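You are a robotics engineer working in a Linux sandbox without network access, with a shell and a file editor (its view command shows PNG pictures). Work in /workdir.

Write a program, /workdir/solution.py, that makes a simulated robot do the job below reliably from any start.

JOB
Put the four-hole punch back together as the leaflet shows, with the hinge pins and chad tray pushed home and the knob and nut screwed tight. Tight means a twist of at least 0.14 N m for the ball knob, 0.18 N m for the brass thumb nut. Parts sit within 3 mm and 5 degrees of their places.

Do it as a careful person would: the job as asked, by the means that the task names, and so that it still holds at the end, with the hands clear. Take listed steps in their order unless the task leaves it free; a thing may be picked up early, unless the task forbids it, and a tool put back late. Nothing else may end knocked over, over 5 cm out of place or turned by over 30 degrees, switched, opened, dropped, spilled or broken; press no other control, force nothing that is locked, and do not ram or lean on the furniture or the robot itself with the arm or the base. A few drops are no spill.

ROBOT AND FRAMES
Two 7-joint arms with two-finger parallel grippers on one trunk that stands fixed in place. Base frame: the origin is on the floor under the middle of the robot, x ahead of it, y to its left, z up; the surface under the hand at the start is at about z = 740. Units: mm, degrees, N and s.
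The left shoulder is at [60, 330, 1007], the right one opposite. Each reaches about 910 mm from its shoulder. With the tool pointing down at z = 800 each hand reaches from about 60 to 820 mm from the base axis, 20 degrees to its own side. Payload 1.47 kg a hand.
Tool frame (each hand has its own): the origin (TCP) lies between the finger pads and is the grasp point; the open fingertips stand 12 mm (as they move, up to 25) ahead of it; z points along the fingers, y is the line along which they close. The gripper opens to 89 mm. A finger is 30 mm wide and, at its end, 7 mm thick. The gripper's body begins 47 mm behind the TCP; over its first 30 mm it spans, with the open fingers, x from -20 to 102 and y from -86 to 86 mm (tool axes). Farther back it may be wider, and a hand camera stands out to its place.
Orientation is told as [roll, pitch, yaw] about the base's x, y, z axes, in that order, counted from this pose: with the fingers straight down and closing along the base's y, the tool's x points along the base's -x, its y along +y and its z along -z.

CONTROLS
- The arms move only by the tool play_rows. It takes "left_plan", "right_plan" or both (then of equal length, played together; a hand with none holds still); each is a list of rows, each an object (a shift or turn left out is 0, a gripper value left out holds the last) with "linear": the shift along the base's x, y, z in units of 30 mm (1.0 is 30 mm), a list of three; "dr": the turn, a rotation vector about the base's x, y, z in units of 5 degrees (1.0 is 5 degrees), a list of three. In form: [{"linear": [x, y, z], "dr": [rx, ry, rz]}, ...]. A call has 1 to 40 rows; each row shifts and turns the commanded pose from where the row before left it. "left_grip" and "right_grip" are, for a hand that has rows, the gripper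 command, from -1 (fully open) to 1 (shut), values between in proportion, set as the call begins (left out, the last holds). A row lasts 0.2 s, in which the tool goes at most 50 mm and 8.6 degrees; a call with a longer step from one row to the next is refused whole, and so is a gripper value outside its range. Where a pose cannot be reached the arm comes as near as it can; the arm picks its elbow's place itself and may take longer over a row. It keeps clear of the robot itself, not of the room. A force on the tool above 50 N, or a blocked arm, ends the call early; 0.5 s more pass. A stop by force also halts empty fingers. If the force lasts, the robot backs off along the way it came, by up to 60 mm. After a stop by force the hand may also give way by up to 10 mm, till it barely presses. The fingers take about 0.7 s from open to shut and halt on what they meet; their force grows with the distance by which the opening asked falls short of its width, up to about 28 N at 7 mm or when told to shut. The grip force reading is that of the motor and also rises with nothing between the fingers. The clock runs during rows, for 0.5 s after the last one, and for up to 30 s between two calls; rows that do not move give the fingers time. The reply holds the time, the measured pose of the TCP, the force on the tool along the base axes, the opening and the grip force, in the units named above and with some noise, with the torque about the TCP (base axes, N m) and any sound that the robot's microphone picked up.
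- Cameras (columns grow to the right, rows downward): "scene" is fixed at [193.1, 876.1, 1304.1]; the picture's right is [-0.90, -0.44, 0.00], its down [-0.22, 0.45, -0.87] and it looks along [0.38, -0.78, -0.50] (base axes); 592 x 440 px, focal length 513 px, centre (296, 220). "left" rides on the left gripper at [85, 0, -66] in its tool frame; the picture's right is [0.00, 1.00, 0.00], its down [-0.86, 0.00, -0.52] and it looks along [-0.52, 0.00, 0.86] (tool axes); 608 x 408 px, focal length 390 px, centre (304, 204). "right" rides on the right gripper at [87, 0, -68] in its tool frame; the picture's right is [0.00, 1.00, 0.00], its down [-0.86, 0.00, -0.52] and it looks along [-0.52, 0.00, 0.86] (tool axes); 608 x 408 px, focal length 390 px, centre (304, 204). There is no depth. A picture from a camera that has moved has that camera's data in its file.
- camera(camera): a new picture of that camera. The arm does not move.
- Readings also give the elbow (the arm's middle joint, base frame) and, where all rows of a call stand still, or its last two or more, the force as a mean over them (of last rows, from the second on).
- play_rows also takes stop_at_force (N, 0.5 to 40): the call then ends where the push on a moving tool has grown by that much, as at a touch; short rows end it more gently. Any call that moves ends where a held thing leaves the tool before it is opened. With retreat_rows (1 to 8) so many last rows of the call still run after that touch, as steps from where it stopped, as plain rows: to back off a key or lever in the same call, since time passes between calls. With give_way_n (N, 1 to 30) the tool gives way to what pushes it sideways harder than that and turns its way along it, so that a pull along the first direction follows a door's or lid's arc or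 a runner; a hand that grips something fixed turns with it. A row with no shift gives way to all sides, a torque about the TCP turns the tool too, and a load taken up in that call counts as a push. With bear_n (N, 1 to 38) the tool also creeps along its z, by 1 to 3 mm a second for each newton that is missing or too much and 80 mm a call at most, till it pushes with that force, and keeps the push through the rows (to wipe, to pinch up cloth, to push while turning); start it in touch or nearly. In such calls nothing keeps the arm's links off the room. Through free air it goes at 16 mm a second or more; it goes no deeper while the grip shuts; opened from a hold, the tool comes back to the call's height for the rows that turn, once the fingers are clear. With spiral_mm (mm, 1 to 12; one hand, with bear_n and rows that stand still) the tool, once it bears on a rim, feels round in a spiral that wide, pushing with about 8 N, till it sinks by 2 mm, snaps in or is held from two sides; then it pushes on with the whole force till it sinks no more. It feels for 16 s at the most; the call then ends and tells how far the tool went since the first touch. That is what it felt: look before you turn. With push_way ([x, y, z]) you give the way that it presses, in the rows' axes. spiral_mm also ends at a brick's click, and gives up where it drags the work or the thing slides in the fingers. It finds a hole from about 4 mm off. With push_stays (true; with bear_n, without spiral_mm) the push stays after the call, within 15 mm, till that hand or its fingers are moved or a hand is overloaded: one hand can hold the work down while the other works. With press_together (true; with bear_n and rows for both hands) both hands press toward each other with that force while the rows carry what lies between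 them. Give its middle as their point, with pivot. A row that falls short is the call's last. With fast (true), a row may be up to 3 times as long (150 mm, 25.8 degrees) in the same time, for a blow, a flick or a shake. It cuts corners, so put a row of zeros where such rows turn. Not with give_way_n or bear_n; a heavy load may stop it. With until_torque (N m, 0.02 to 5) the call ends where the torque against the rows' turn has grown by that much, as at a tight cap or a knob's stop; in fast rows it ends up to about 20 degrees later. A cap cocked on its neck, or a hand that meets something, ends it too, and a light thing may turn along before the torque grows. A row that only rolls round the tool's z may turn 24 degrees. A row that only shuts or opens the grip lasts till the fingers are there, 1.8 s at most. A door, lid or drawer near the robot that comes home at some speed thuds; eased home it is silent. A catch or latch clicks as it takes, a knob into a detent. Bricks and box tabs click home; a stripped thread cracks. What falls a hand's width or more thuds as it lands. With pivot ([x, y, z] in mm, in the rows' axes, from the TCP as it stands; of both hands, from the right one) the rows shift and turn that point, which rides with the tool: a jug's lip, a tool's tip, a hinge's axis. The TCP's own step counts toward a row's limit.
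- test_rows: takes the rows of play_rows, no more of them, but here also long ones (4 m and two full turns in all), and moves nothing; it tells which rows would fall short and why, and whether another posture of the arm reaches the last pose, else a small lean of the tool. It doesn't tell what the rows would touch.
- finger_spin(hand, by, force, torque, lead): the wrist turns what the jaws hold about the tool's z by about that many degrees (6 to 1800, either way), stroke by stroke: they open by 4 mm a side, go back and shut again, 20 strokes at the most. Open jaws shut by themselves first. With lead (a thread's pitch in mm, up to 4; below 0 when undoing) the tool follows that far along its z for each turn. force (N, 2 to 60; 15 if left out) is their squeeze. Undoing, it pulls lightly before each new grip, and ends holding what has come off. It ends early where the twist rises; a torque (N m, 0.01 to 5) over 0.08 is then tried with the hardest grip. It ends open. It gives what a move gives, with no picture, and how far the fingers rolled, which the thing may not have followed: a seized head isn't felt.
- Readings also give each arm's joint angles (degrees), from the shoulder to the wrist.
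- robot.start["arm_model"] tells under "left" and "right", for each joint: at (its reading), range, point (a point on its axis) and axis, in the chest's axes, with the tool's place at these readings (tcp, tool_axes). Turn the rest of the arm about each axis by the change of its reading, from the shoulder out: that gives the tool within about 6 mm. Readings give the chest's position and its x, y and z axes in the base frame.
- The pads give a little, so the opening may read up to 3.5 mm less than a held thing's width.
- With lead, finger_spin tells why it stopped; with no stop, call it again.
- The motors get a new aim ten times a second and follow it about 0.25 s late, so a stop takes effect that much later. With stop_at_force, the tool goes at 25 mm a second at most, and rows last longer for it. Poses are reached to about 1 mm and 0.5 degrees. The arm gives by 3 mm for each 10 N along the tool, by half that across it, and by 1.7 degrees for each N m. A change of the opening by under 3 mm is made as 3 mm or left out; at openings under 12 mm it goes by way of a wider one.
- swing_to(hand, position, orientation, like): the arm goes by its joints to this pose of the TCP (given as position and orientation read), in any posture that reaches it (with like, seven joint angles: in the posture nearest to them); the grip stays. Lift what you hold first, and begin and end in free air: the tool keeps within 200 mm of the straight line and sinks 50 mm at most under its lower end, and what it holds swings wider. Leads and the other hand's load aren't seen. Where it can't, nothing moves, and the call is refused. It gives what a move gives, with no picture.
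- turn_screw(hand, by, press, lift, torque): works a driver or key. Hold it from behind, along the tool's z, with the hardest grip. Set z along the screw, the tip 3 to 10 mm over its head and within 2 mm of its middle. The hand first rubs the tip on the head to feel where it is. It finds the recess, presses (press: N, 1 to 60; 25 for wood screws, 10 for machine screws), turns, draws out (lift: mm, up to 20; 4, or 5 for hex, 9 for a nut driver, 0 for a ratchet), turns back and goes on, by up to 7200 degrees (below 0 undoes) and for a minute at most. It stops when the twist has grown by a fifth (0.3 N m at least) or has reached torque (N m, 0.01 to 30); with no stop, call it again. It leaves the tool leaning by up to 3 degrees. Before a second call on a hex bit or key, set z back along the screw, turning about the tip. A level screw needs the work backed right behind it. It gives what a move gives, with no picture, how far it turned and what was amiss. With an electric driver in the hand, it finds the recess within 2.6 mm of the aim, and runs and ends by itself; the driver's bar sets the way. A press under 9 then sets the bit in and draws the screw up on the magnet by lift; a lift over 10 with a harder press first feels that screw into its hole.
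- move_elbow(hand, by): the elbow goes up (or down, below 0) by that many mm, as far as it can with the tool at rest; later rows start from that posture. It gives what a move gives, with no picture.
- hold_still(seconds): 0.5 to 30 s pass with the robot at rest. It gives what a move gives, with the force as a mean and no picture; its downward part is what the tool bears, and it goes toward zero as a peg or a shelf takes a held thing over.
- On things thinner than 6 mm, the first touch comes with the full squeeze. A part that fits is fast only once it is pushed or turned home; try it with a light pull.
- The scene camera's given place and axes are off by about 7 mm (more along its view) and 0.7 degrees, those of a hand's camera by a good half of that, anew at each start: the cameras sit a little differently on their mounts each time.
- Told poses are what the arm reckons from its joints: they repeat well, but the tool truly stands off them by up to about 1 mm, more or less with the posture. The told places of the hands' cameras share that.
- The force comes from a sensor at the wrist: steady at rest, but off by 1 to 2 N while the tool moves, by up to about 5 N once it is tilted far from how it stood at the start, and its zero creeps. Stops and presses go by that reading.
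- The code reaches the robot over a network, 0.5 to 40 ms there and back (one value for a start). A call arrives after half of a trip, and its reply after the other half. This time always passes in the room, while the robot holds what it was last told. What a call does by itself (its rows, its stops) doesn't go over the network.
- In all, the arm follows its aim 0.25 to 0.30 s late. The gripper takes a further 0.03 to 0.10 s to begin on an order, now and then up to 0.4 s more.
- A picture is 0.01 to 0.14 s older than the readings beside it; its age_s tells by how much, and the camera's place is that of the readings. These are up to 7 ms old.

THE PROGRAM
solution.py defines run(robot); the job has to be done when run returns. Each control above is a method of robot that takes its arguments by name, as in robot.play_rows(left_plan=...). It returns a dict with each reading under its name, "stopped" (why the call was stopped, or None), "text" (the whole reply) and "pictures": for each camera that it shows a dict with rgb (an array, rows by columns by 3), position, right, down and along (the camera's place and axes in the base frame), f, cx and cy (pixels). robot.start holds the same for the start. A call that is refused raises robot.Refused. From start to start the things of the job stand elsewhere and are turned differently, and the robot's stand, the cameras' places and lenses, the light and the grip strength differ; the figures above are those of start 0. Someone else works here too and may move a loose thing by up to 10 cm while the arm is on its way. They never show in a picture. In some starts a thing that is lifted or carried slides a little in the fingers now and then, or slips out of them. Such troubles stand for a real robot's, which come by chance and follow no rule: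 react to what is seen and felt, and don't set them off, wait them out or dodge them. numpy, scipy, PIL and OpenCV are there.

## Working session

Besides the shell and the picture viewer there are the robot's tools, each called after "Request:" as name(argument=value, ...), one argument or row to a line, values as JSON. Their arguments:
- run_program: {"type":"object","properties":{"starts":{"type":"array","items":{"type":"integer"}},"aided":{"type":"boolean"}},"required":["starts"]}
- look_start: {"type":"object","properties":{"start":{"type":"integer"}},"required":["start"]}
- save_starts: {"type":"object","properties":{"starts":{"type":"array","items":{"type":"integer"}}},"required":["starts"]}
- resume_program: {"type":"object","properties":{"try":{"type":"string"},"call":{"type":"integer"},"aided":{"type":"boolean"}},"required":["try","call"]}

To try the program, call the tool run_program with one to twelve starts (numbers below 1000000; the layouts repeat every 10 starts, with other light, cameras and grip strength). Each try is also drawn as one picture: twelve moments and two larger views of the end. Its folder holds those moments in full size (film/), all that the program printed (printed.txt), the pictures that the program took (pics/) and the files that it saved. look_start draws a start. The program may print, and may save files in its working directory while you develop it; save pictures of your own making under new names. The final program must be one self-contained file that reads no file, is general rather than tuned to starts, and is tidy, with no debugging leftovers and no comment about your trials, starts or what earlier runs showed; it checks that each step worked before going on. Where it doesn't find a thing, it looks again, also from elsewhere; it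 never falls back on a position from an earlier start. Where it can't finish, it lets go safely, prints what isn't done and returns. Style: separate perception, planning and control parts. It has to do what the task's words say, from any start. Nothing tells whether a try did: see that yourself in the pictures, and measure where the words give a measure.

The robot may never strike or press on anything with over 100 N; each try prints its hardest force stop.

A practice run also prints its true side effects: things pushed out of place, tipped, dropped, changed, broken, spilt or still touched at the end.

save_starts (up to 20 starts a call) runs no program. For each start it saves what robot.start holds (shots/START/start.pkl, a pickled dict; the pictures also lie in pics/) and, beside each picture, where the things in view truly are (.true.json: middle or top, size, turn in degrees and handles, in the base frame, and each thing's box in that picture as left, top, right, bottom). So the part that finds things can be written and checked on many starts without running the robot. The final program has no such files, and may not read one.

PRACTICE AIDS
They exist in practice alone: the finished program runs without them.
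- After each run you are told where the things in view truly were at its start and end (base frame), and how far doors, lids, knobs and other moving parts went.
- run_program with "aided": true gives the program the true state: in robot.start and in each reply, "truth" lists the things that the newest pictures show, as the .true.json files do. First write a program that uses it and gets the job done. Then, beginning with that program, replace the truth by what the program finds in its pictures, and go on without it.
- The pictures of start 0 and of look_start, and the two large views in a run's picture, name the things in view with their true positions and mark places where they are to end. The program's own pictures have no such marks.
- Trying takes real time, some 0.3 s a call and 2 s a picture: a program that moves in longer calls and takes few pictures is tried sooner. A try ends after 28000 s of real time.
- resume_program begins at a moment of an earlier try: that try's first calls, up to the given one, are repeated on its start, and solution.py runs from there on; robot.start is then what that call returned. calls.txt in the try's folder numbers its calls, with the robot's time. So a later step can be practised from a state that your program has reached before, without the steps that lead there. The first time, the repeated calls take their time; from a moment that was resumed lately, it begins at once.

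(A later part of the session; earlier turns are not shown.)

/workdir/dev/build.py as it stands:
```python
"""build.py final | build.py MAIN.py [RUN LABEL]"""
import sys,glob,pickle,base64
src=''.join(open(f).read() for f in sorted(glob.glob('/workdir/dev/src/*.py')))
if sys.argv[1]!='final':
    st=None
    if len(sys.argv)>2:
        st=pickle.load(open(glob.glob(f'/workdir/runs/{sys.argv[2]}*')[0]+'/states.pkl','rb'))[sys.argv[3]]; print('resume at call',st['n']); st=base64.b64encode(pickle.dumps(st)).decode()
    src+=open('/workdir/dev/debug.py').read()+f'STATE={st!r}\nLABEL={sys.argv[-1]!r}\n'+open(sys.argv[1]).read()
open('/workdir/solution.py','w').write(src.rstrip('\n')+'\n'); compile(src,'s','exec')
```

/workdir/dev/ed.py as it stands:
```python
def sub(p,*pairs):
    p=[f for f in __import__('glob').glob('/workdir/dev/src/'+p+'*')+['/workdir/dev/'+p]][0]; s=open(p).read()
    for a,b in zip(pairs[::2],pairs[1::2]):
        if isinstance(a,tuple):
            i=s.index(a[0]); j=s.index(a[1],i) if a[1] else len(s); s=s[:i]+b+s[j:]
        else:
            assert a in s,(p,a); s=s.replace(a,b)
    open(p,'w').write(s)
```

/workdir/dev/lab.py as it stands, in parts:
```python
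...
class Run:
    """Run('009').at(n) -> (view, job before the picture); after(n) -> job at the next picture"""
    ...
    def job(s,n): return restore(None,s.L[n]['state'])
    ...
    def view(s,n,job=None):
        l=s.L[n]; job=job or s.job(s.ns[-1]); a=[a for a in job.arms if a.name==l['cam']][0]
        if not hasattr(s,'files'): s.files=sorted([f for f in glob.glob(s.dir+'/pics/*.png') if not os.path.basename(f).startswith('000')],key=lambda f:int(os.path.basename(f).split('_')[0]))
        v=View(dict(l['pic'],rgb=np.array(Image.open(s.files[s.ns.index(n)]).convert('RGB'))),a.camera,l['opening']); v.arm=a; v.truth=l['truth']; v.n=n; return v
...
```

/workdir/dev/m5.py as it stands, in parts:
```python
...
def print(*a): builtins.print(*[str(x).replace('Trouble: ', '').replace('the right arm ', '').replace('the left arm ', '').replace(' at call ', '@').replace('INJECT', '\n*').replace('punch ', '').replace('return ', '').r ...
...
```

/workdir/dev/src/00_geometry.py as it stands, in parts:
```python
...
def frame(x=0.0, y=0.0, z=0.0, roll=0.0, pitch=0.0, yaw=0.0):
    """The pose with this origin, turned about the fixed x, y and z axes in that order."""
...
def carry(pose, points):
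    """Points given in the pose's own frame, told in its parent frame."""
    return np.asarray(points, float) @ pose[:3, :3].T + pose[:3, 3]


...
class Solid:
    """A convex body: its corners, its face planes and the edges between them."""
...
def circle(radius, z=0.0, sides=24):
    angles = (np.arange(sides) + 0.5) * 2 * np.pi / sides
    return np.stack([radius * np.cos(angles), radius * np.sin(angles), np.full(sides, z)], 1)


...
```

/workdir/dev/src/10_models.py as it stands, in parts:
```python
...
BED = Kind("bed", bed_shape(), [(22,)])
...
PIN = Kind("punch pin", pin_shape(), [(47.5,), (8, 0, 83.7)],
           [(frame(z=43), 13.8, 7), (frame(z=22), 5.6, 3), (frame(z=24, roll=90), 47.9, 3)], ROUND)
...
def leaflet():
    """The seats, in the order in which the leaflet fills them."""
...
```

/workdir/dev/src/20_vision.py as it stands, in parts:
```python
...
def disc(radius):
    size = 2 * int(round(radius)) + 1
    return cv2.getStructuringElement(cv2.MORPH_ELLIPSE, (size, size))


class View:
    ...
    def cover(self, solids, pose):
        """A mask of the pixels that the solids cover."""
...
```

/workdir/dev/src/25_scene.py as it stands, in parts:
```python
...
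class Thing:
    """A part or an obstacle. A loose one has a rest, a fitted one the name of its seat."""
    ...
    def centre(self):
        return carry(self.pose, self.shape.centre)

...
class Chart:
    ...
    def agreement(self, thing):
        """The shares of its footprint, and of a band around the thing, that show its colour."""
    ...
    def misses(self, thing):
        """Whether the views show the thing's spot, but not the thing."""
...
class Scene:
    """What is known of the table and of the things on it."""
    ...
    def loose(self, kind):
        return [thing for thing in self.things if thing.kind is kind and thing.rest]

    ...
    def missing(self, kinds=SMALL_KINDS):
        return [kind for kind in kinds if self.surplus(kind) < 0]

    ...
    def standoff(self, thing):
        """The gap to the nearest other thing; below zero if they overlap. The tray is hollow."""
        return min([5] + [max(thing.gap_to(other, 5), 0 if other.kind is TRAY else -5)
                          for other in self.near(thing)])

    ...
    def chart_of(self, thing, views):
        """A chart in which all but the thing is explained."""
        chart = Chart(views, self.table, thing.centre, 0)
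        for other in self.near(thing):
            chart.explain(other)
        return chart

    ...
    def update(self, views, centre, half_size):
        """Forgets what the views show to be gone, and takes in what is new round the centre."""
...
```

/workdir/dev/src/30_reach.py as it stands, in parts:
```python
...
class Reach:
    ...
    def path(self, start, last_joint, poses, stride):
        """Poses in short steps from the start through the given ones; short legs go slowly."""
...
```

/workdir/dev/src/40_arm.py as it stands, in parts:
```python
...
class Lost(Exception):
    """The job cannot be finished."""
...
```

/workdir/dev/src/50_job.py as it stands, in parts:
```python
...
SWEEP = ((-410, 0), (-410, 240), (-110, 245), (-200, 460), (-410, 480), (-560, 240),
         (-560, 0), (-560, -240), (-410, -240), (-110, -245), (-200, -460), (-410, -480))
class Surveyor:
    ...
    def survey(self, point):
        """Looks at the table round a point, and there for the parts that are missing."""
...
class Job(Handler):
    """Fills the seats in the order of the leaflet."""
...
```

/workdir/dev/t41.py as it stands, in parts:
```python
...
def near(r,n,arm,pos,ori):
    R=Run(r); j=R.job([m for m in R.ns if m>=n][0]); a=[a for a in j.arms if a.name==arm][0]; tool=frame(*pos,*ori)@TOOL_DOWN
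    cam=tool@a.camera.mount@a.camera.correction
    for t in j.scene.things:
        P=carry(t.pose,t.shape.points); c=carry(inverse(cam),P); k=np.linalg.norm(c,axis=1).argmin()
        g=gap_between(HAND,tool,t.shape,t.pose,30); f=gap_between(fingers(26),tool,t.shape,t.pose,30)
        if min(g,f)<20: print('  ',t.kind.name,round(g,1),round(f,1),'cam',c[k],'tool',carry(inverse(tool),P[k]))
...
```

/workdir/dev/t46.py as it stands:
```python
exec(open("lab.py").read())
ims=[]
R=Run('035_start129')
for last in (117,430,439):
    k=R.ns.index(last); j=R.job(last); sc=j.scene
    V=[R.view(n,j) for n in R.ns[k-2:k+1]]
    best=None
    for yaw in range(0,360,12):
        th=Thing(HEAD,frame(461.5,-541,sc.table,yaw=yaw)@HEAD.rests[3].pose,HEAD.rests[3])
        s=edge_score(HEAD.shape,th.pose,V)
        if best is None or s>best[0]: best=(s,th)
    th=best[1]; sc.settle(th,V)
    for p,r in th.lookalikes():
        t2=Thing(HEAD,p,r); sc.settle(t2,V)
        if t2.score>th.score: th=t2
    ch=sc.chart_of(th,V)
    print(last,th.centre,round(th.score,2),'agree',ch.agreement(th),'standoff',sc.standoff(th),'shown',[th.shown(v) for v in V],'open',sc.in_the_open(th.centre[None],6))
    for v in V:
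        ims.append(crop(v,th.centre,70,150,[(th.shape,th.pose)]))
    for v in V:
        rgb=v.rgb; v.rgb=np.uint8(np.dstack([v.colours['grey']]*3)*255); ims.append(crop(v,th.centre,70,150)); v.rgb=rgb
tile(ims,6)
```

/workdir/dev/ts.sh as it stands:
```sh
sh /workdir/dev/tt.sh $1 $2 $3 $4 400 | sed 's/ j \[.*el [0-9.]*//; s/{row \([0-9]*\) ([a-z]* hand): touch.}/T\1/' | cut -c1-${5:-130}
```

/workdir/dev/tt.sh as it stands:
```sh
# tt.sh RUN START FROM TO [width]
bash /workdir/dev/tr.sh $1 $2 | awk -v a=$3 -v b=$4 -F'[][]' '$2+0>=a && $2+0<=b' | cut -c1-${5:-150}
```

```bash
cd /workdir/dev; cat src/40_arm.py src/35_plan.py
```

```text
# ======================================================================================
# Control: the arms
# ======================================================================================

class Trouble(Exception):
    """A step did not work as meant."""


class Lost(Exception):
    """The job cannot be finished."""


class Link:
    """The robot's controls, with its newest readings."""

    def __init__(self, robot):
        self.robot = robot
        self.readings = robot.start

    def call(self, control, **arguments):
        try:
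            reply = getattr(self.robot, control)(**arguments)
        except self.robot.Refused as refusal:
            raise Trouble(f"{control} was refused: {refusal}") from refusal
        if "left_position" in reply:
            self.readings = reply
        return reply


class Arm:
    """One arm with its gripper and camera. `aim` is the pose that it is told to hold."""

    ELBOW_UP = [60, -28, -30, 122, -14, 82, -143]

    def __init__(self, link, name):
        self.link, self.name = link, name
        start = link.robot.start
        shoulder = np.add(start["arm_model"][name]["point"][0], start["chest position"])
        self.reach = Reach(shoulder)
        self.camera = Camera(start["pictures"][name], self.pose)
        self.aim, self.readings_of_aim = self.pose, 1
        self.load = self.resting = None  # the part in the fingers, and how it lay on its spot
        self.grasp = self.held = None  # how it was taken, and its pose in the tool's frame now
        self.setbacks = []  # poses that the arm could not get to in the present step
        self.way_out = self.last_view = None
        self.berth = tool_pose((330, 480 * self.reach.side, 1050), 60 * self.reach.side)
        self.parked = False

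    def reading(self, what):
        return self.link.readings[f"{self.name}_{what}"]

    @property
    def pose(self):
        return frame(*self.reading("position"), *self.reading("orientation")) @ TOOL_DOWN

    @property
    def force(self):
        return np.array(self.reading("force"), float)

    @property
    def opening(self):
        return float(self.reading("width"))

    @property
    def last_joint(self):
        return self.reading("joint angles")[6]

    @property
    def sag(self):
        """How far the elbow is below its highest place."""
        return float(self.reach.posture(self.pose).elbow - self.reading("elbow")[2])

    def reluctance(self, tool):
        """A cost for poses like those that the arm could not get to."""
        return 4 * sum((np.linalg.norm((tool - pose)[..., :3, 3], axis=-1) < 140)
                       & (np.abs(tool - pose)[..., :3, :3].max((-2, -1)) < 0.27)
                       for pose in self.setbacks)

    def look(self):
        reply = self.link.call("camera", camera=self.name)
        self.last_view = View(reply["pictures"][self.name], self.camera, self.opening)
        return self.last_view

    def rows(self, poses, stride):
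        """The rows that lead through the poses, turning the way that the wrist can."""
        return self.rows_through(self.reach.path(self.aim, self.last_joint, poses, stride))

    def rows_through(self, steps):
        rows, last = [], self.aim
        for pose in steps:
            rows.append({"linear": ((pose[:3, 3] - last[:3, 3]) / 30).tolist(),
                         "dr": (turn_between(last, pose) / 5).tolist()})
            last = pose
        return rows

    def play(self, rows, **options):
        return self.link.call("play_rows", **{f"{self.name}_plan": rows}, **options)

    def grip(self, opening):
        return {f"{self.name}_grip": float(np.clip(1 - opening / 44.6, -1, 1))}

    def open_to(self, opening):
        self.play([{}], **self.grip(opening))

    def holds(self):
        return self.load is not None and self.opening > 4

    def check_load(self):
        if self.load and not self.holds():
            raise Trouble(f"the {self.load.kind.name} has slipped from the fingers")

    def give_up(self, why, goal):
        self.aim, self.readings_of_aim = self.pose, 0
        if self.holds() or not self.load:
            self.setbacks.append(goal)
        raise Trouble(f"the {self.name} arm {why}")

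    def could_follow(self, poses):
        """Whether the arm, from its present posture, would keep to a way through the poses."""
        steps = list(self.reach.path(self.aim, self.last_joint, poses, 40))
        rows = self.rows_through(steps[::-(1 + len(steps) // 41)][::-1]) or [{}]
        reply = self.link.call("test_rows", **{f"{self.name}_plan": rows})
        return f"{self.name} hand would fall short" not in reply

    def move(self, *poses, stride=40.0, rest=1):
        """Goes through free air by way of the poses, and rests for so many rows."""
        rows = self.rows(poses, stride) + [{}] * rest
        for start in range(0, len(rows), 40):
            stopped = self.play(rows[start:start + 40])["stopped"]
            if stopped:
                self.give_up(stopped, poses[-1])
        self.note_aim(poses[-1])
        self.check_load()

    def raise_elbow(self):
        """Brings the elbow back up if an awkward pose has left it low."""
        if self.sag > 50:
            with contextlib.suppress(Trouble):
                self.link.call("move_elbow", hand=self.name, by=self.sag - 10)

    def untangle(self):
        """Rises as far as it can, and swings by its joints to its berth, elbow up."""
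        inward = 60 * unit((self.berth - self.aim)[:3, 3] * [1, 1, 0])
        try:
            self.move(shifted(self.aim, 50 * UP),
                      shifted(self.aim, inward + (self.berth - self.aim)[2, 3] * UP), stride=15)
        except Trouble:
            self.check_load()
        self.link.call("swing_to", hand=self.name, position=self.berth[:3, 3].tolist(),
                       orientation=tool_angles(self.berth).tolist(), like=self.ELBOW_UP)
        self.aim, self.readings_of_aim, self.parked = self.pose, 0, True
        self.check_load()

    def lift(self):
        self.move(shifted(self.aim, 25 * UP), stride=12, rest=0)

    def note_aim(self, meant):
        """Updates the aim from where the unloaded tool has come to rest."""
        shift, turn = self.pose[:3, 3] - meant[:3, 3], turn_between(meant, self.pose)
        if np.linalg.norm(shift) > 1.8 or np.linalg.norm(turn) > 1.0:
            self.readings_of_aim = 0
        self.readings_of_aim += 1
        share = max(1 / self.readings_of_aim, 0.25)
        self.aim = shifted(meant, share * shift)
        self.aim[:3, :3] = Rotation.from_rotvec(share * turn, True).as_matrix() @ meant[:3, :3]
        if np.linalg.norm(shift) > 8 or np.linalg.norm(turn) > 5:
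            self.give_up("fell short of its aim", meant)

    def feel(self, goal, force, stride):
        """Goes toward the goal till something pushes back with that force; tells if it did."""
        rows, way = self.rows([goal], stride), unit(goal[:3, 3] - self.aim[:3, 3])
        for start in range(0, len(rows), 40):
            stopped = self.play(rows[start:start + 40], stop_at_force=force)["stopped"]
            if stopped and "as much as was asked" not in stopped:
                self.give_up(stopped, goal)
            if stopped:
                self.aim = shifted(goal, way * ((self.pose[:3, 3] - goal[:3, 3]) @ way))
                return True
        self.note_aim(goal)
        return False

    def reach_for(self, tool):
        """Brings the open fingers round a part, with care."""
        if self.feel(tool, 5, 5):
            self.setbacks.append(tool)
            raise Trouble(f"the {self.name} hand met something")

    def roll(self, angle, opening, step=22.0, **options):
        """Sets the opening and rolls the hand; tells how far, and if the torque stopped it."""
        angle = np.clip(angle, -38 * step, 38 * step)
        count = int(abs(angle) / step) + 1
        row = {"dr": (self.aim[:3, 2] * angle / count / 5).tolist()}
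        stopped = self.play([{}] + [row] * count, **self.grip(opening), **options)["stopped"]
        if stopped and "torque grew" not in stopped:
            self.give_up(stopped, self.aim)
        if stopped:
            angle = bearing((inverse(self.aim) @ self.pose)[:3, 0])
        self.aim = self.aim @ frame(yaw=angle)
        return angle, bool(stopped)


# ======================================================================================
# Planning: grasps, viewpoints and routes
# ======================================================================================

Grasp = namedtuple("Grasp", "cost held width pinch")
Transfer = namedtuple("Transfer", "cost arm grasp pick opening slide put rest")
Wrench = namedtuple("Wrench", "arm tool stroke")

# back: the shift to where the part comes from; sight: the way in which the camera had best
# look; coaxial: the hand has to be on the part's axis; cants: how far the fingers may lean
# sideways against the part's faces, which is harmless as long as the part is loose;
# drop: how far over the table it may be let go, if a finger gets there first;
# slide: how far the fingers go level, under what hangs over the part.
Goal = namedtuple("Goal", "pose back sight coaxial cants drop slide",
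                  defaults=(None, False, (0,), 0, 0))

AWKWARD = 20.0  # no stance of higher cost is used
EASY, HOPELESS = 12.0, 100.0  # costs of transfers
SLIDE = 55.0
RELEASE_PLAY = 7.0
HOVER = 8.0
LIFT = 55.0  # clears every loose part, also one that has been moved unseen
DROOP = 25.0  # how far the end of a long load sinks if it slips round in the fingers
LANE = -110.0  # the line in front of the bed along which parts are carried
DOORSTEP = 52.0  # from the bed to where the tray can be set down clear of the knob
TRAY_LEFT_OUT = 36.0  # the knob is in the hand's way from there on, unless it only pushes
RUN_UP = TRAY_LEFT_OUT + 12  # how far from home a push begins


@lru_cache(maxsize=None)
def grasps(kind):
    """The ways to hold a part, the plainest first.

    `held` is the part's pose in the tool's frame, and `pinch` where the pads touch it.
    """
    result = []
    for rank, (grip, width, depth) in enumerate(kind.grips):
        for flip, lean, aside, share in itertools.product(
                (0,) if kind.round else (0, 180), range(-180, 180, 10),
                (0, -6, 6, -11, 11, -13.5, 13.5), (1, 0.55)):
            pinch = frame(aside, 0, fingertip(width) - share * depth)
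            held = pinch @ inverse(grip @ tool_pose((0, 0, 0), flip, lean))
            cost = rank + min(abs(lean), 60) / 20 + (aside / 9) ** 2 + 3 * (1 - share)
            result.append(Grasp(cost, held, width, pinch))
    return sorted(result, key=first)


class Site:
    """The stances, or tool poses, in which the hands could hold a thing at a goal.

    `bounds` holds the least cost for each arm and grasp. Nearness to other things is slow
    to reckon, so it is counted in only for those that are asked for.
    """

    def __init__(self, planner, thing, goal, rest=None):
        self.planner, self.thing, self.goal, self.rest = planner, thing, goal, rest
        self.grasps, self.chosen = grasps(thing.kind), {}
        plainness, held, widths, pinch = map(np.array, zip(*self.grasps))
        square = goal.pose @ thing.kind.twins @ np.linalg.inv(held)[:, None]
        slope = np.linalg.norm((goal.pose @ inverse(rest.pose))[:2, 2]) if rest else 0
        usable = ((np.abs(square[..., 2, 1]) < 0.03 + slope)
                  & (angle_between(square[..., :3, 2], -UP) < (71 if goal.drop else 65)))
        if goal.coaxial:
            usable[(held[:, 2, 2] > -0.999) | (np.abs(held[:, 0, 3]) > 0.1)] = False
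        index = np.nonzero(usable)[0]
        tools = np.vstack([square[usable] @ (pinch @ frame(roll=cant) @ np.linalg.inv(pinch))[index]
                           for cant in goal.cants])
        cant, index = np.repeat(np.abs(goal.cants), len(index)), np.tile(index, len(goal.cants))
        cost = plainness[index] / 2 + cant / 2 + (angle_between(tools[:, :3, 2], -UP) / 30) ** 2
        if goal.sight is not None:
            cost += (wrap(bearing(-tools[:, :3, 0]) - bearing(goal.sight)) / 70) ** 2
        for width in set(widths):
            drop = (widths[index] == width) * beyond(1 + cant / 7, planner.headroom(tools, width))
            cost += np.where(drop > goal.drop, np.inf, drop / 2)
        self.tools, self.index, self.costs = tools, index, []
        self.slides = -goal.slide * tools[:, :3, 2] * [1, 1, 0.2]
        self.bounds = np.full((len(planner.arms), len(self.grasps)), np.inf)
        for arm, bounds in zip(planner.arms, self.bounds):
            strain = np.maximum(arm.reach.strain(tools),
                                arm.reach.strain(shifted(tools, self.slides + goal.back)))
            self.costs.append(cost + strain + arm.reluctance(tools)
                              + beyond(arm.reach.posture(tools).twist, 0) / 200 + 0.15 * arm.parked)
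            np.minimum.at(bounds, index, np.where(self.costs[-1] < AWKWARD, self.costs[-1], np.inf))

    def nearness(self, hand, i, width, play, limit):
        """The cost of the nearness to other things on the way to a stance, up to the limit."""
        arm, back, slide, gap = self.planner.arms[hand], self.goal.back, self.slides[i], 9.0
        way = [(0, play), (0, 0)] + [(share * slide, play) for share in (0.5, 1) if slide.any()]
        for shift, slack in way + [(slide + up, play) for up in (back / 2, back, back + 30 * UP)]:
            if crowding(gap) < limit:
                gap = self.planner.clearance(arm, shifted(self.tools[i], shift), width + slack,
                                             gap, self.thing)
        if slide.any() and crowding(gap) < limit and not self.planner.slides(self.thing, slide):
            return np.inf
        return crowding(gap)

    def choose(self, hand, number):
        """Finds the best clear stance, and the opening for it, for that arm and grasp."""
        grasp, costs, least, best = self.grasps[number], self.costs[hand], AWKWARD, None
        plays = ((8, 0.5), (16, 0)) if self.rest else ((RELEASE_PLAY, 0),)
        opened = fingers(round(grasp.width + 6))
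        if gap_between(self.thing.shape, grasp.held, opened, np.eye(4), 2) > 1.2:
            for i in sorted(np.flatnonzero(self.index == number), key=costs.item):
                for play, extra in plays:
                    cost = costs[i] + self.nearness(hand, i, grasp.width, play, least - costs[i])
                    if cost >= least:
                        break
                    if cost + extra < least:
                        least = cost + extra
                        best = self.tools[i], grasp.width + play, self.slides[i]
        self.chosen[hand, number] = best
        self.bounds[hand, number] = least if best else np.inf

    def least_cost(self):
        """The cost of the best clear stance."""
        leg = self.leg_to(self)
        return leg.cost / 2 if leg else np.inf

    def leg_to(self, other):
< truncated lines 321-329 >
...f.grasps[number],
                                *self.chosen[key], other.chosen[key][0], other.rest)
            unchecked[0].choose(hand, number)


def first_leg(takes, puts):
    """The first leg of the cheapest way from the first site to the last, or None.

    What is set down at puts[i] can be taken anew at takes[i + 1]. Legs count as clear
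    until they lie on the cheapest way and are looked into.
    """
    def bound(take, put):
        return 1 + (take.bounds + put.bounds).min()

    costs, legs = np.array([[bound(take, put) for put in puts] for take in takes]), {}
    while True:
        graph = np.pad(costs, ((0, 1), (1, 0)), constant_values=np.inf)
        totals, onward = dijkstra(graph.T, indices=len(puts), return_predecessors=True)
        if totals[0] > HOPELESS:
            return None
        here = 0
        while (here, onward[here] - 1) in legs:
            here = onward[here]
        if here == len(puts):
            return legs[0, onward[0] - 1]._replace(cost=totals[0])
        there = onward[here] - 1
        legs[here, there] = takes[here].leg_to(puts[there])
        costs[here] = [bound(takes[here], put) for put in puts]
        costs[:, there] = [bound(take, puts[there]) for take in takes]


def crowding(gap):
    """The cost of passing other things so closely."""
    return (9 - gap) ** 2 / 16 if gap > 1.2 else np.inf


class Planner:
    """Chooses poses that are in reach, and clear of the scene and of the other, parked hand."""

    def __init__(self, scene, arms):
        self.scene, self.arms = scene, arms

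    def admits(self, arm, tool):
        """Whether the hand can let go of its load at that pose."""
        opening = arm.opening + RELEASE_PLAY
        return (arm.reach.passable(tool) and tool[2, 2] < -0.4 and self.headroom(tool, opening) > -1
                and self.clearance(arm, tool, opening, 1, arm.load) > -1)

    def clearance(self, arm, tool, opening, limit, skip=None):
        """How far the hand and its load stay from everything else, up to the limit."""
        own = [(fingers(round(opening)), tool), (HAND, tool)]
        if arm.load and arm.load is not skip:
            own.append((arm.load.shape, tool @ arm.held))
        limit = min(limit, *(self.scene.wall_gap(*body) for body in own))
        obstacles = [(thing.shape, thing.pose) for thing in self.scene.things if thing is not skip]
        obstacles += [(HAND, other.berth) for other in self.arms if other is not arm]
        for body, obstacle in itertools.product(own, obstacles):
            limit = gap_between(*body, *obstacle, limit)
            if limit <= 0:
                break
        return limit

    def clear_above(self, arm, tool, margin):
        return all(self.clearance(arm, shifted(tool, z * UP), arm.opening, margin) >= margin
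                   for z in (0, 25, 50, 75))

    def headroom(self, tool, opening, arm=None):
        """The height over the table of the fingers, of the hand less a margin, and of any load."""
        bodies = [(fingers(round(opening)), tool), (HAND, shifted(tool, -8 * UP))]
        if arm and arm.load:
            bodies.append((arm.load.shape, tool @ arm.held))
        return np.min([(pose[..., 2, :3] @ shape.corners.T).min(-1) + pose[..., 2, 3]
                       for shape, pose in bodies], axis=0) - self.scene.table

    def goal_of(self, seat):
        bed = self.scene.bed.pose
        way = bed[:3, :3] @ seat.way
        out = TRAY_LEFT_OUT * (seat.kind is TRAY)
        return Goal(shifted(self.scene.pose_of(seat), -out * way), (out - seat.depth - HOVER) * way,
                    bed[:3, 0] if way[2] < -0.5 else way, seat.thread > 0)

    def doorstep(self, seat):
        """The goal on the table from which the tray is led into its slot."""
        return Goal(self.scene.pose_of(seat) @ frame(-seat.depth - DOORSTEP, 0, -SLOT_FLOOR),
                    LIFT * UP)

    def free_spots(self, thing, count=6):
        """Points on the table with room round them, well apart; those for both hands first."""
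        others = [other for other in self.scene.things if other is not thing]
        spots, chosen = [], []
        for point in grid(330, 20) + [400, 0, self.scene.table]:
            if self.scene.in_the_open(point[None], 70):
                column, room = [point + 8 * UP, point + 70 * UP], thing.shape.radius + 35
                for other in others:
                    room = other.shape.gap(carry(inverse(other.pose), column), room)
                spots.append((np.hypot(point[0] - 420, point[1]) / 5 - room, point))
        for _, point in sorted(spots, key=first):
            if all(np.linalg.norm(point - other) > 70 for other in chosen):
                chosen.append(point)
        return chosen[:count]

    def halts(self, thing):
        """Poses on the table, each with its rest, where the thing could be taken anew."""
        steady = thing.kind.rests[1:] if thing.kind is PIN else thing.kind.rests
        for point, rest in itertools.product(self.free_spots(thing), steady):
            for yaw in range(0, 1 if rest.round else 360, 45):
                there = Thing(thing.kind, frame(*point, yaw=yaw) @ rest.pose)
                if all(there.gap_to(other, 10) >= 10
                       for other in self.scene.things if other is not thing):
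                    yield there.pose, rest

    def site_of(self, thing, shift=0, slide=0):
        """The site at which a loose thing is taken, where it lies or after a shift."""
        cants = (0,) if thing.kind.large else (0, 7, -7)
        goal = Goal(shifted(thing.pose, shift), LIFT * UP, cants=cants, slide=slide)
        return Site(self, thing, goal, thing.rest)

    def transfer(self, thing, goal, halts=(), slide=0):
        """The first leg of the best way for the thing to the goal, with the whole way's cost."""
        takes, puts, drop = [self.site_of(thing, 0, slide)], [], 0 if thing.kind.large else 10
        for pose, rest in halts:
            puts.append(Site(self, thing, Goal(pose, LIFT * UP, drop=drop), rest))
            takes.append(Site(self, thing, Goal(pose, LIFT * UP), rest))
        return first_leg(takes, puts + [Site(self, thing, goal)])

    def put_aside(self, arm):
        """A pose on the table for the load, in which it rests the way that it did before."""
        options = []
        for point, yaw in itertools.product(self.free_spots(arm.load), range(0, 360, 30)):
            pose = frame(*point, yaw=yaw) @ arm.resting
            tool = pose @ inverse(arm.grasp.held)
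            cost = arm.reach.strain(shifted(tool, LIFT * UP)) + arm.reluctance(tool)
            cost -= self.clearance(arm, tool, arm.opening + RELEASE_PLAY, 12)
            options.append((cost + arm.reach.posture(tool).twist / 200, pose))
        return min(options, key=first)[1]

    def wrench(self, axis, opening, thing):
        """The arm, and its pose at the start of the longest stroke round an upright axis."""
        tools = [tool_pose(axis, -yaw) for yaw in range(0, 360, 5)]
        options = []
        for arm in self.arms:
            free = [15 < arm.reach.posture(tool).twist < 320 and arm.reach.strain(tool) < np.inf
                    and self.clearance(arm, tool, opening, 3, thing) >= 3 for tool in tools]
            for i, tool in enumerate(tools):
                stroke = 5 * (len(list(itertools.takewhile(bool, (free * 2)[i:i + 36]))) - 1)
                cost = 1 + 0.4 * arm.parked + arm.reluctance(tool @ frame(yaw=stroke / 2))
                merit = stroke / cost - abs(arm.reach.posture(tool).twist - 170) / 100
                options.append((merit, Wrench(arm, tool, stroke)))
        best = max(options, key=first)[1]
        return best if best.stroke >= 15 else None

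    def prod(self, point, way, tilts, skip):
        """The arm and the tool pose that push a point level, with the corner of shut fingers."""
        options = []
        for arm, tilt, sense in itertools.product(self.arms, tilts, (1, -1)):
            tool = tool_pose((0, 0, 0), bearing(sense * way), -sense * tilt)
            tool[:3, 3] = point - carry(tool, (-16 * sense, 0, fingertip(0)))
            ends = np.array([tool, shifted(tool, -RUN_UP * way)])
            gap = min(self.clearance(arm, end, 0, 9, skip) for end in ends)
            cost = arm.reach.strain(ends).max() + crowding(gap) + arm.reluctance(tool)
            if self.headroom(tool, 0) > 1 and cost < np.inf:
                options.append((cost + np.linalg.norm(turn_between(arm.aim, tool)) / 90, arm, tool))
        return min(options, key=first)[1:] if options else (None, None)

    def slides(self, thing, shift):
        """Whether the thing can be shifted so, and then lifted, without running into others."""
        def gap(step):
            there = Thing(thing.kind, shifted(thing.pose, step + 1.5 * UP))
            return min([0] + [there.gap_to(other, 0) for other in self.scene.near(thing)])

        steps = [share * shift for share in (0.2, 0.4, 0.7)] + [shift + z * UP for z in (0, 30, 60)]
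        return min(map(gap, steps)) > gap(0) - 1.5

    def escapes(self, thing):
        """The free shifts that would make a thing easier to take, the best first."""
        now, options = self.site_of(thing).least_cost(), []
        for shift in np.vstack([circle(25, sides=12), circle(50, sides=16)]):
            if self.slides(thing, shift):
                cost = self.site_of(thing, shift).least_cost()
                if cost < now - 0.5:
                    options.append((cost + shift @ self.scene.bed.pose[:3, 0] / 12, shift))
        return [shift for _, shift in sorted(options, key=first)]

    def drag(self, thing):
        """The arm, the pose of its shut fingers on top of the thing, and the shift; or None."""
        corners = carry(thing.pose, thing.shape.corners)
        top, options = corners[corners[:, 2] > corners[:, 2].max() - 1.5].mean(0), []
        for arm, yaw, (tilt, aside) in itertools.product(self.arms, range(0, 360, 15), (
                (0, 0), (0, 11), (0, -11), (15, -16), (-15, 16), (35, -16), (-35, 16))):
            tool = tool_pose(top, yaw, tilt) @ frame(-aside, 0, -fingertip(0))
            cost = arm.reach.strain(tool) + arm.reluctance(tool) + (abs(tilt) + abs(aside)) / 10
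            if cost < np.inf and self.headroom(tool, 0) > 2:
                options.append((cost + crowding(self.clearance(arm, tool, 0, 9, thing)), arm, tool))
        for shift, (cost, arm, tool) in itertools.product(self.escapes(thing),
                                                          sorted(options, key=first)):
            way = [shifted(tool, step) for step in (LIFT * UP, 30 * UP, shift / 2, shift,
                                                    shift + 30 * UP)]
            if cost < AWKWARD and all(arm.reach.passable(pose)
                                      and self.clearance(arm, pose, 0, 2, thing) >= 2
                                      for pose in way):
                return arm, tool, shift
        return None

    def overlook(self, arm, tool, point):
        """A pose near the given one, turned alike, whose camera looks steeply down at the point."""
        for share, rise in itertools.product((1, 0.6, 0), (0, 20, 40, 65)):
            eye = shifted(tool, rise * UP) @ arm.camera.mount
            ray = eye[:3, :3] @ [0, -0.3, 1]
            spot = eye[:3, 3] + ray * (point[2] - eye[2, 3]) / ray[2]
            pose = shifted(tool, rise * UP + share * (point - spot))
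            if arm.reach.strain(pose) < np.inf and self.clear_above(arm, pose, 8):
                return pose
        return tool

    def vantage(self, arm, point, span, yaw, pitch, unlike):
        """The tool pose, or None, from which the camera best sees the point from so far away.

        It is turned about as wished, and away from the places of the views in `unlike`.
        """
        options = []
        for turn, tilt in itertools.product(range(-180, 180, 15), range(-30, 31, 5)):
            tool = tool_pose((0, 0, 0), turn, tilt)
            tool[:3, 3] = point - carry(tool @ arm.camera.mount, (0, 0, span))
            cost, eye = arm.reach.strain(tool), (tool @ arm.camera.mount)[:3, 3]
            if cost < np.inf:
                cost += arm.reluctance(tool) + abs(tilt - pitch) / 10 + abs(wrap(turn - yaw)) / 30
                cost += sum(beyond(80, np.linalg.norm(eye - view.eye)) / 8 for view in unlike)
                options.append((cost + 3 * self.scene.screens(point, eye), tool))
        return next((tool for _, tool in sorted(options, key=first)
                     if self.clearance(arm, tool, 89, 25) >= 25), None)

    def route(self, arm, goal):
        """Poses that lead the hand up, across and down to the goal, or None.

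        A load goes by the front of the bed, where it is easy to get at if it falls.
        """
        ends, bed = (arm.aim, goal), self.scene.bed.pose
        inward = (arm.reach.shoulder + [330, 0, 0] - (arm.aim + goal)[:3, 3] / 2) * [1, 0, 0]
        detours = [(0, []), (40, [inward / 2] * 2), (80, [inward] * 2)]
        if arm.load and np.linalg.norm((goal - arm.aim)[:2, 3]) > 60:
            detours.insert(0, (-150, [-beyond((inverse(bed) @ end)[0, 3], LANE) * bed[:3, 0]
                                      for end in ends]))
        lowest = [end[2, 3] + LIFT - 3 - self.headroom(end, arm.opening, arm) for end in ends]
        above = [shifted(end, beyond(max(lowest), end[2, 3]) * UP) for end in ends]
        least, best = np.inf, None
        for margin, (cost, shifts) in itertools.product((14, 5, 1), detours):
            cost += 50 * (14 - margin)
            if cost < least:
                corners = [above[0], *map(shifted, above, shifts), above[1]]
                rises, legs = zip(*self.raised_legs(arm, corners, margin))
                if cost + max(rises) < least:
                    least, best = cost + max(rises), [*itertools.chain(*legs), goal]
        return best

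    def raised_legs(self, arm, corners, margin):
        """For each leg between the corners, the rise that keeps the margin, and its new ends."""
        def clear(pose):
            return arm.reach.passable(pose) and all(
                self.clearance(arm, shifted(pose, -dip * UP), arm.opening, margin) >= margin
                for dip in ((0, DROOP) if arm.load and arm.load.kind.large else (0,)))

        def options(steps):
            heights = steps[[0, -1], 2, 3]
            for rise in (0, 12, 30, 55, 85, 120, 160, 200, 250):
                lifts = np.linspace(*beyond(heights.min() + rise, heights), len(steps))
                raised = shifted(steps, np.outer(lifts, UP))
                if all(map(clear, raised)):
                    yield rise, raised[[0, -1]]

        done = 0
        for count in range(2, len(corners) + 1):
            steps = [corners[0], *arm.reach.path(corners[0], arm.last_joint, corners[1:count], 15)]
            yield next(options(np.array(steps[done:])), (np.inf, None))
            done = len(steps) - 1
```

```bash
cd /workdir/dev; sh ts.sh 035 128 120 140 190; sh ts.sh 035 128 140 470 150 | grep -v ' [rl] [0-9]* ' | grep -v 'held\|refit\|insert\|shortfall' | head -60
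```

```text
[121] 196.3 r 8 [633.7,77.2,831.0] [0.0,0.0,2.8] F [-0.3,0.3,-0.2] w 39.6 0.0 
[122] pick punch head [ 605.28 -293.97 760.5 ] right 2.5 [ 0. 0. 146.84] [0. 0. 2.57] [10. 0. 31.88]
[123] 197.1 r 1 {g: 0.11} [633.7,77.1,831.0] [0.0,0.0,2.8] F [-0.3,0.3,-0.3] w 39.6 0.1 
[125] 206.2 r 40 [548.3,-268.3,833.6] [0.0,0.1,146.9] F [-0.3,0.3,-0.6] w 39.6 0.0 
[126] 207.3 r 3 [563.6,-268.1,833.1] [0.0,0.2,146.9] F [-0.5,0.2,-0.6] w 39.6 0.0 
[127] confirms punch head [-0.28 0.95 0. 0. 0. -0.12] 0.76 True
[129] 209.2 r 5 [610.9,-299.2,808.2] [0.0,0.0,146.8] F [-0.2,0.1,-0.5] w 39.6 0.0 
[130] 210.9 r 6 {5} [611.0,-298.6,778.4] [0.0,0.0,146.9] F [-0.4,0.1,-0.6] w 39.6 0.0 
[131] 212.1 r 1 {g: 1.0} [611.0,-298.8,778.6] [0.1,0.0,146.9] F [-0.7,0.0,-0.4] w 24.0 28.5 
[132] 213.6 r 3 [611.0,-298.7,803.5] [0.0,0.0,146.9] F [-0.3,0.2,-0.6] w 0.0 22.9 {row 3 (right hand): the held thing left the tool; the commanded pose is now the measured one'}
[132] TROUBLE
[132] ===== recover 132
[134] 214.6 r 29 [610.5,-298.9,812.9] [0.0,0.0,146.9] F [-0.3,0.2,-0.5] w 0.0 22.9 {row 1 (right hand): the held thing left the tool; the commanded pose is now the measured one'}
[134] TROUBLE
[134] ===== recover 134
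[136] 220.4 r 25 [606.4,-292.0,988.8] [-0.1,20.2,-45.1] F [-0.3,0.4,-0.6] w 0.0 22.9 
[137] 221.8 r 1 {g: -1.0} [606.3,-292.0,988.8] [-0.1,20.2,-45.1] F [-0.3,0.5,-0.7] w 88.8 0.0 
[140] 224.2 r 8 [534.2,-252.8,970.4] [0.1,-0.2,-29.9] F [-0.4,0.5,-0.7] w 88.8 0.0 
[144] update 6s bed(602,35)0/0.62 stan(786,22)0/0.66 tray(388,-263)0/0.64 plat(396,260)0/0.68 rack(620,331)0/0.77 nut(508,9)0/0.78 pin(400,23)0/0.51 p
[144] look_for punch pin True [(0.1,[708.0,-164.0,753.0],1,0),(0.03,[407.0,-383.0,753.0],1,0)]
[144] ===== punch head 3
[148] pick punch head [ 617.28 -321.39 760.5 ] right 2.4 [ 0. 0. 158.86] [0. 0. 2.57] [10. 0. 31.88]
[153] confirms punch head [0.42 0.83 0. 0. 0. 0.03] 0.71 True
[170] ===== punch head 4
[174] pick punch head [ 485.38 -261.58 760.5 ] right 6.1 [ 0. -10. 152.71] [ -0. -10. 2.55] [ 6.63 0. 29.9 ]
[178] confirms punch head [ 0.43 0.67 0. 0. 0. -0.13] 0.7 True
[195] ===== return spring 1
[201] pick return spring [692.61 357.92 758.5 ] left 2.4 [ 0. 0. 15.] [ 0. 0. -12.51] [ 0. 0. 35.87]
[205] confirms return spring [0.02 0.22 0. 0. 0. 0. ] 0.73 True
[222] ===== return spring 2
[226] pick return spring [562.21 288.26 758.5 ] left 1.8 [ 0. 0. 15.] [ 0. 0. -12.43] [ 0. 0. 35.87]
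[230] confirms return spring [-0. 0.13 0. 0. 0. 0. ] 0.73 True
[246] ===== return spring 3
[250] pick return spring [547.55 355.77 758.5 ] left 1.8 [ 0. 0. 15.] [ 0. 0. -12.47] [ 0. 0. 35.87]
[254] confirms return spring [-0.32 0.03 0. 0. 0. 0. ] 0.73 True
[270] ===== return spring 4
[274] pick return spring [381.45 448.79 758.5 ] left 2.2 [ 0. 0. 30.] [0. 0. 2.54] [ 0. 0. 35.87]
[278] confirms return spring [-0.53 -0.03 0. 0. 0. 0. ] 0.72 True
[294] ===== punch pin 1
[294] stopover 6s None
[298] pick punch pin [607.54 521.18 771.45] left 5.6 [ 0. -10. 30.] [ 0. -10. -12.25] [ 7.47 0. 60.27]
[302] confirms punch pin [-0.08 0.2 0. 0. 0. 0. ] 0.47 True
[323] ===== punch pin 2
[323] stopover 6s None
[327] pick punch pin [608.06 445.94 771.45] left 4.8 [ 0. 0. 30.] [ 0. 0. -11.9] [ 0. 0. 60.92]
[331] confirms punch pin [-0.03 0.12 0. 0. 0. 0. ] 0.49 True
[347] ===== punch pin 3
[347] stopover 7s None
[351] pick punch pin [534.73 519.85 771.45] left 4.8 [ 0. 0. 45.] [ 0. 0. -12.48] [ 0. 0. 60.92]
[355] confirms punch pin [-0.04 0.24 0. 0. 0. 0. ] 0.48 True
[371] ===== punch pin 4
[371] drag 3s [ 707.87 -163.77 752.73] None
[371] TROUBLE
[371] ===== recover 371
[383] update 1s bed(602,36)0/0.58 stan(786,22)0/0.66 tray(388,-263)0/0.64 plat(396,260)0/0.68 rack(620,331)0/0.77 nut(508,9)0/0.78 pin(400,23)0/0.51 p
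[383] look_for punch pin False [(-0.02,[701.0,39.0,753.0],1,0),(-0.02,[902.0,-269.0,753.0],1,0)]
[393] look_for punch pin False [(0.04,[913.0,-298.0,745.0],1,32),(0.03,[913.0,-297.0,745.0],1,29)]
[403] look_for punch pin False [(-0.02,[914.0,-253.0,743.0],1,31),(-0.02,[910.0,-257.0,746.0],1,29)]
[413] update 1s bed(602,36)0/0.67 stan(786,22)0/0.66 tray(388,-263)0/0.64 plat(396,260)0/0.68 rack(620,331)0/0.77 pin(400,23)0/0.51 pin(468,-163)0/0.4
[413] look_for punch pin False [(-0.01,[692.0,168.0,753.0],1,0),(-0.04,[705.0,-168.0,753.0],1,0)]
[425] update 6s bed(602,36)0/0.57 stan(786,22)0/0.66 tray(388,-263)0/0.64 plat(396,260)0/0.68 rack(620,331)0/0.77 pin(400,23)0/0.51 pin(468,-163)0/0.4
[425] ===== punch pin 4
[429] pick punch pin [685.41 271.77 752.73] left 14.5 [ 0. 53.7 99.86] [ -0. -30. 32.58] [ 8. 0. 55.16]
[433] confirms punch pin [-0.03 0.4 -0.27 0.12 0. -0.01] 0.37 True
[449] ===== lever plate
[453] pick lever plate [396.7 260.86 758.8 ] left 4.0 [ 0. 0. 71.05] [ 0. 0. 92.38] [ -0. -32.1 31.88]
[457] confirms lever plate [-0.15 0.7 0. 0. 0. -0.02] 0.74 True
```

```bash
cd /workdir/dev; cat t23.py; grep update ../runs/035_start128/trace.txt | head -1; python t23.py ../runs/035_start128
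```

```text
exec(open('/workdir/dev/lab.py').read())
# redo the first survey of logged runs
def show(sc): return ' '.join(k.name.split()[-1]+':'+','.join('%d'%(th.score*100)+('/%d'%k.rests.index(th.rest) if k.rests.index(th.rest) else '') for th in sc.loose(k)) for k in LARGE_KINDS[1:]+SMALL_KINDS)
for d in sys.argv[1:]:
    r=os.path.basename(d); R=Run(r); n0=[n for n in R.ns if R.L[n]['state']['outline'] is not None][0]; j=R.job(n0); ns=[n for n in R.ns if n<n0]; V=[R.view(n,j) for n in ns]
    if len(V)!=18: print(r,len(V)); continue
    V=[V[i] for i in (0,1,5,6,7,8,9,13,14,15,16,17,2,10)]
    bed=j.scene.bed.pose; t=time.time(); sc=Scene(Thing(BED,bed,BED.rests[0])); sc.update(V,bed[:3,3],np.array([380,660])); st=sc.loose(STAND)[0]
    print(r[-2:],round(time.time()-t),show(sc),len(sc.fences),round((inverse(st.pose)@sc.wall)[0,3]),np.round(cv2.minAreaRect(sc.table_outline)[1]),[k.name for k in sc.missing()])
[61] update 29s bed(602,36)0/0.00 stan(786,22)0/0.66 tray(388,-263)0/0.64 plat(396,260)0/0.68 rack(620,331)0/0.77 nut(508,9)0/0.78 pin(400,23)0/0.51 pin(468,-163)0/0.49 spri(381,448)0/0.56 head(514,-372)0/0.59 head(485,-261)0/0.59 head(605,-293)0/0.59 pin(607,521)0/0.58 stop(481,63)0/0.73 knob(495,-74)0/0.79 pin(534,519)0/0.62 pin(608,445)0/0.58 head(727,-273)0/0.54 spri(692,357)0/0.67 spri(547,355)0/0.66 spri(562,288)0/0.66
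28 20 stand:66 tray:64 plate:68 rack:78 knob:78 head:59,59,58,57 stop:72 nut:78 pin:51,48 spring:55,67,66,65 pin:57,61,57,34/1 4 207 [ 671. 1377.] []
```

```bash
cd /workdir/dev; cat > t48.py <<'E'
exec(open('/workdir/dev/lab.py').read())
_m=Scene.merit
def merit(self,chart,thing):
    r=_m(self,chart,thing)
    if thing.kind is PIN and not thing.usual and thing.score>0.2: LOG.append((thing.centre[:2].round().tolist(),round(thing.score,3),chart.agreement(thing).round(2).tolist(),round(float(r),2)))
    return r
Scene.merit=merit
for d in sys.argv[1:]:
    LOG=[]
    try:
        r=os.path.basename(d); R=Run(r); n0=[n for n in R.ns if R.L[n]['state']['outline'] is not None][0]; j=R.job(n0); ns=[n for n in R.ns if n<n0]; V=[R.view(n,j) for n in ns]
    except Exception as e: continue
    if len(V)!=18: print(r,len(V)); continue
    V=[V[i] for i in (0,1,5,6,7,8,9,13,14,15,16,17,2,10)]
    bed=j.scene.bed.pose; sc=Scene(Thing(BED,bed,BED.rests[0])); sc.update(V,bed[:3,3],np.array([380,660]))
    print(r,[k.name for k in sc.missing()],sorted(LOG,key=lambda l:-l[1])[:4],flush=True)
E
ls -d ../runs/0[23]*8; (python t48.py ../runs/0[23]*8 > /tmp/a.txt &  python t48.py ../runs/03[2-5]*[0-7] > /tmp/b.txt; wait); cat /tmp/a.txt /tmp/b.txt
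```

```text
../runs/022_start68
../runs/023_start68
../runs/024_start68
../runs/026_start78
../runs/032_start108
../runs/033_start118
../runs/035_start128
022_start68 [] [([353.0, 678.0], 0.396, [0.85, 0.1], 0.0), ([486.0, 657.0], 0.392, [0.74, 0.18], 0.0), ([685.0, 272.0], 0.377, [0.75, 0.04], 0.71), ([442.0, 656.0], 0.357, [0.85, 0.25], 0.0)]
024_start68 0
026_start78 [] [([685.0, 272.0], 0.382, [0.71, 0.03], 0.71), ([486.0, 656.0], 0.363, [0.81, 0.27], 0.0), ([686.0, 267.0], 0.343, [0.63, 0.15], 0.0), ([442.0, 655.0], 0.326, [0.86, 0.33], 0.0)]
032_start108 [] [([686.0, 272.0], 0.378, [0.81, 0.04], 0.74), ([487.0, 657.0], 0.378, [0.81, 0.22], 0.0), ([353.0, 676.0], 0.362, [0.66, 0.2], 0.0), ([686.0, 268.0], 0.301, [0.78, 0.15], 0.0)]
033_start118 [] [([685.0, 272.0], 0.372, [0.78, 0.04], 0.72), ([486.0, 657.0], 0.355, [0.84, 0.22], 0.0), ([441.0, 656.0], 0.292, [0.91, 0.38], 0.0), ([686.0, 268.0], 0.274, [0.76, 0.13], 0.0)]
035_start128 [] [([685.0, 272.0], 0.341, [0.82, 0.08], 0.68), ([685.0, 268.0], 0.231, [0.83, 0.19], 0.0), ([353.0, 678.0], 0.221, [0.63, 0.12], 0.0)]
032_start102 [] [([357.0, 797.0], 0.38, [0.83, 0.25], 0.0)]
032_start105 [] [([391.0, 770.0], 0.39, [0.79, 0.23], 0.0)]
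033_start110 [] [([528.0, 655.0], 0.3, [0.97, 0.14], 0.0)]
033_start112 [] [([357.0, 798.0], 0.367, [0.82, 0.22], 0.0), ([313.0, 793.0], 0.355, [0.82, 0.23], 0.0)]
033_start114 [] [([391.0, 690.0], 0.425, [0.88, 0.12], 0.0), ([519.0, 664.0], 0.392, [0.83, 0.2], 0.0), ([474.0, 665.0], 0.323, [0.9, 0.28], 0.0), ([382.0, 693.0], 0.227, [0.6, 0.1], 0.0)]
033_start115 [] [([390.0, 772.0], 0.365, [0.79, 0.21], 0.0)]
033_start116 [] [([382.0, 797.0], 0.385, [0.71, 0.2], 0.0)]
033_start117 [] []
034_start112 [] [([357.0, 798.0], 0.378, [0.8, 0.22], 0.0), ([313.0, 793.0], 0.346, [0.83, 0.22], 0.0)]
034_start114 [] [([390.0, 691.0], 0.425, [0.83, 0.11], 0.0), ([519.0, 665.0], 0.394, [0.83, 0.22], 0.0), ([475.0, 665.0], 0.337, [0.92, 0.29], 0.0), ([379.0, 694.0], 0.215, [0.72, 0.09], 0.0)]
034_start117 [] []
034_start121 [] []
034_start122 [] [([357.0, 798.0], 0.377, [0.83, 0.24], 0.0)]
034_start123 [] []
035_start120 [] [([526.0, 649.0], 0.215, [0.92, 0.23], 0.0)]
035_start125 [] [([391.0, 774.0], 0.368, [0.74, 0.21], 0.0)]
035_start126 [] [([427.0, 798.0], 0.392, [0.74, 0.21], 0.0)]
035_start127 [] [([483.0, 459.0], 0.211, [0.89, 0.28], 0.0)]
```

```bash
cd /workdir/dev; cp -r src /tmp/src_bak10; cat > /tmp/e.py <<'E'
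from ed import sub
sub('25',
"(0.15 if self.chart_of(thing, [view]).misses(thing) else -0.04)","(0.06 if self.chart_of(thing, [view]).misses(thing) else -0.04)",
'''        """Whether its colour goes on beyond it, though no known thing is near."""
        return self.standoff(thing) >= 5 and self.chart_of(thing, views).agreement(thing)[1] > 0.16
''',
'''        """Whether its colour goes on over the table beyond it, though no known thing is near."""
        chart, around = self.chart_of(thing, views), np.float32(thing.centre + circle(90))[:, :2]
        patch = cv2.intersectConvexConvex(self.table_outline, around.copy())[1]
        top = Solid([(x, y, z) for x, y in patch[:, 0] for z in (-1, 0)])
        for view, mask in zip(views, chart.unexplained):
            mask *= cv2.erode(view.cover([top], frame(z=self.table)), disc(8))
        return self.standoff(thing) >= 5 and chart.agreement(thing)[1] > 0.16
''')
sub('50',
'''        """The loose parts of that kind; searches the whole table if none is known."""
        for x, y in SWEEP:
            if self.scene.loose(kind):
                break
            self.survey(carry(self.scene.wall, (x, y, 0)))
        if not self.scene.loose(kind):
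            raise Lost(f"no loose {kind.name} is to be seen")
''',
'''        """The loose parts of that kind.

        If none is known, it searches the whole table, and then where one seemed to be.
        """
        places = [carry(self.scene.wall, (x, y, 0)) for x, y in SWEEP]
        while not self.scene.loose(kind):
            if not places and not self.scene.mirages:
                raise Lost(f"no loose {kind.name} is to be seen")
            self.survey((places or self.scene.mirages).pop(0))
''')
E
PYTHONPATH=. python /tmp/e.py; sed -i "s/'open',sc.in_the_open(th.centre\[None\],6))/'belongs',sc.belongs_to_other(th,V))/" t46.py; python t46.py; cat m1.py m5.py
```

```text
117 [ 461.5  -541.44  746.44] 0.59 agree [0.99 0.29] standoff 5 shown [np.float64(1.0), np.float64(1.0), np.float64(1.0)] belongs False
430 [ 461.32 -541.08  746.44] 0.55 agree [0.98 0.32] standoff 5 shown [np.float64(1.0), np.float64(0.660377358490566), np.float64(0.9245283018867925)] belongs False
439 [ 461.11 -541.5   746.44] 0.53 agree [0.98 0.29] standoff 5 shown [np.float64(1.0), np.float64(1.0), np.float64(1.0)] belongs False
def main(job):
    try:
        if not STATE: job.persist(job.explore)
        elif LABEL.startswith('recover'): job.recover()
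        job.assemble()
    finally:
        job.stand_down(); print('left', [s.name for s in job.left_to_do()][:1])
    mark('end')
import random
FRESH = [False]; RNG = random.Random(); DROPS = {}
TIMES = {'lever plate': 2, 'chad tray': 2, 'ball knob': 2, 'thumb nut': 2, 'paper stop': 2}
wrap_method(Arm, 'lift', None, lambda *a: FRESH.__setitem__(0, True))
_move = Arm.move
def move(self, *poses, **k):
    if FRESH[0] and self.load:
        FRESH[0] = False; key = JOB[0].left_to_do()[0].name
        if DROPS.get(key, 0) < TIMES.get(key, SMALL if key[-1] in '1234' else 1):
            DROPS[key] = DROPS.get(key, 0) + 1; rows = self.rows(poses, k.get('stride', 40)); n = RNG.randrange(1, len(rows) + 1)
            for i in range(0, n, 40): self.play(rows[i:min(n, i + 40)])
            self.play((rows + [{}] * 3)[n:n + 3], **self.grip(self.opening + 8)); self.play([{}] * 3); self.open_to(0)
            T('INJECT', key); self.give_up(f'INJECT {key} {n}/{len(rows)}', poses[-1])
    return _move(self, *poses, **k)
Arm.move = move
import builtins
def print(*a): builtins.print(*[str(x).replace('Trouble: ', '').replace('the right arm ', '').replace('the left arm ', '').replace(' at call ', '@').replace('INJECT', '\n*').replace('punch ', '').replace('return ', '').replace('the ', '')[:600 if 'Error' in str(x) else 42] for x in a], end=' ')
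def main(job):
    RNG.seed(str(job.link.readings['left_position']) + SEED)
    try:
        if not STATE: job.persist(job.explore)
        elif LABEL.startswith('recover'): job.recover()
        while job.left_to_do():
            try: job.assemble()
            except Lost as e:
                s = job.left_to_do()[0]; print('LOST', s.name, e); T('LOST', s.name)
                job.done += [t.name for t in job.left_to_do() if t.name == s.name or t.name[-1] == s.name[-1] in '1234' or s.kind is LEVER and t.kind in (HINGE_PIN, KNOB) or s.kind is STOP and t.kind is NUT]
                job.scene.things.append(Thing(s.kind, frame(5000)))
    finally:
        job.stand_down()
    mark('end')
SEED = 'a'
SMALL = 0
```

```bash
cd /workdir/dev; sed -e "s/^SEED = 'a'/SEED = 'c'/; s/^SMALL = 0/SMALL = 1/" m5.py > m6.py; cat >> m6.py <<'E'
_leaflet = leaflet
Job.left_to_do = lambda self: [seat for seat in leaflet()[:12] if seat.name not in self.done]
E
python build.py m6.py
```

```text
(no output)
```

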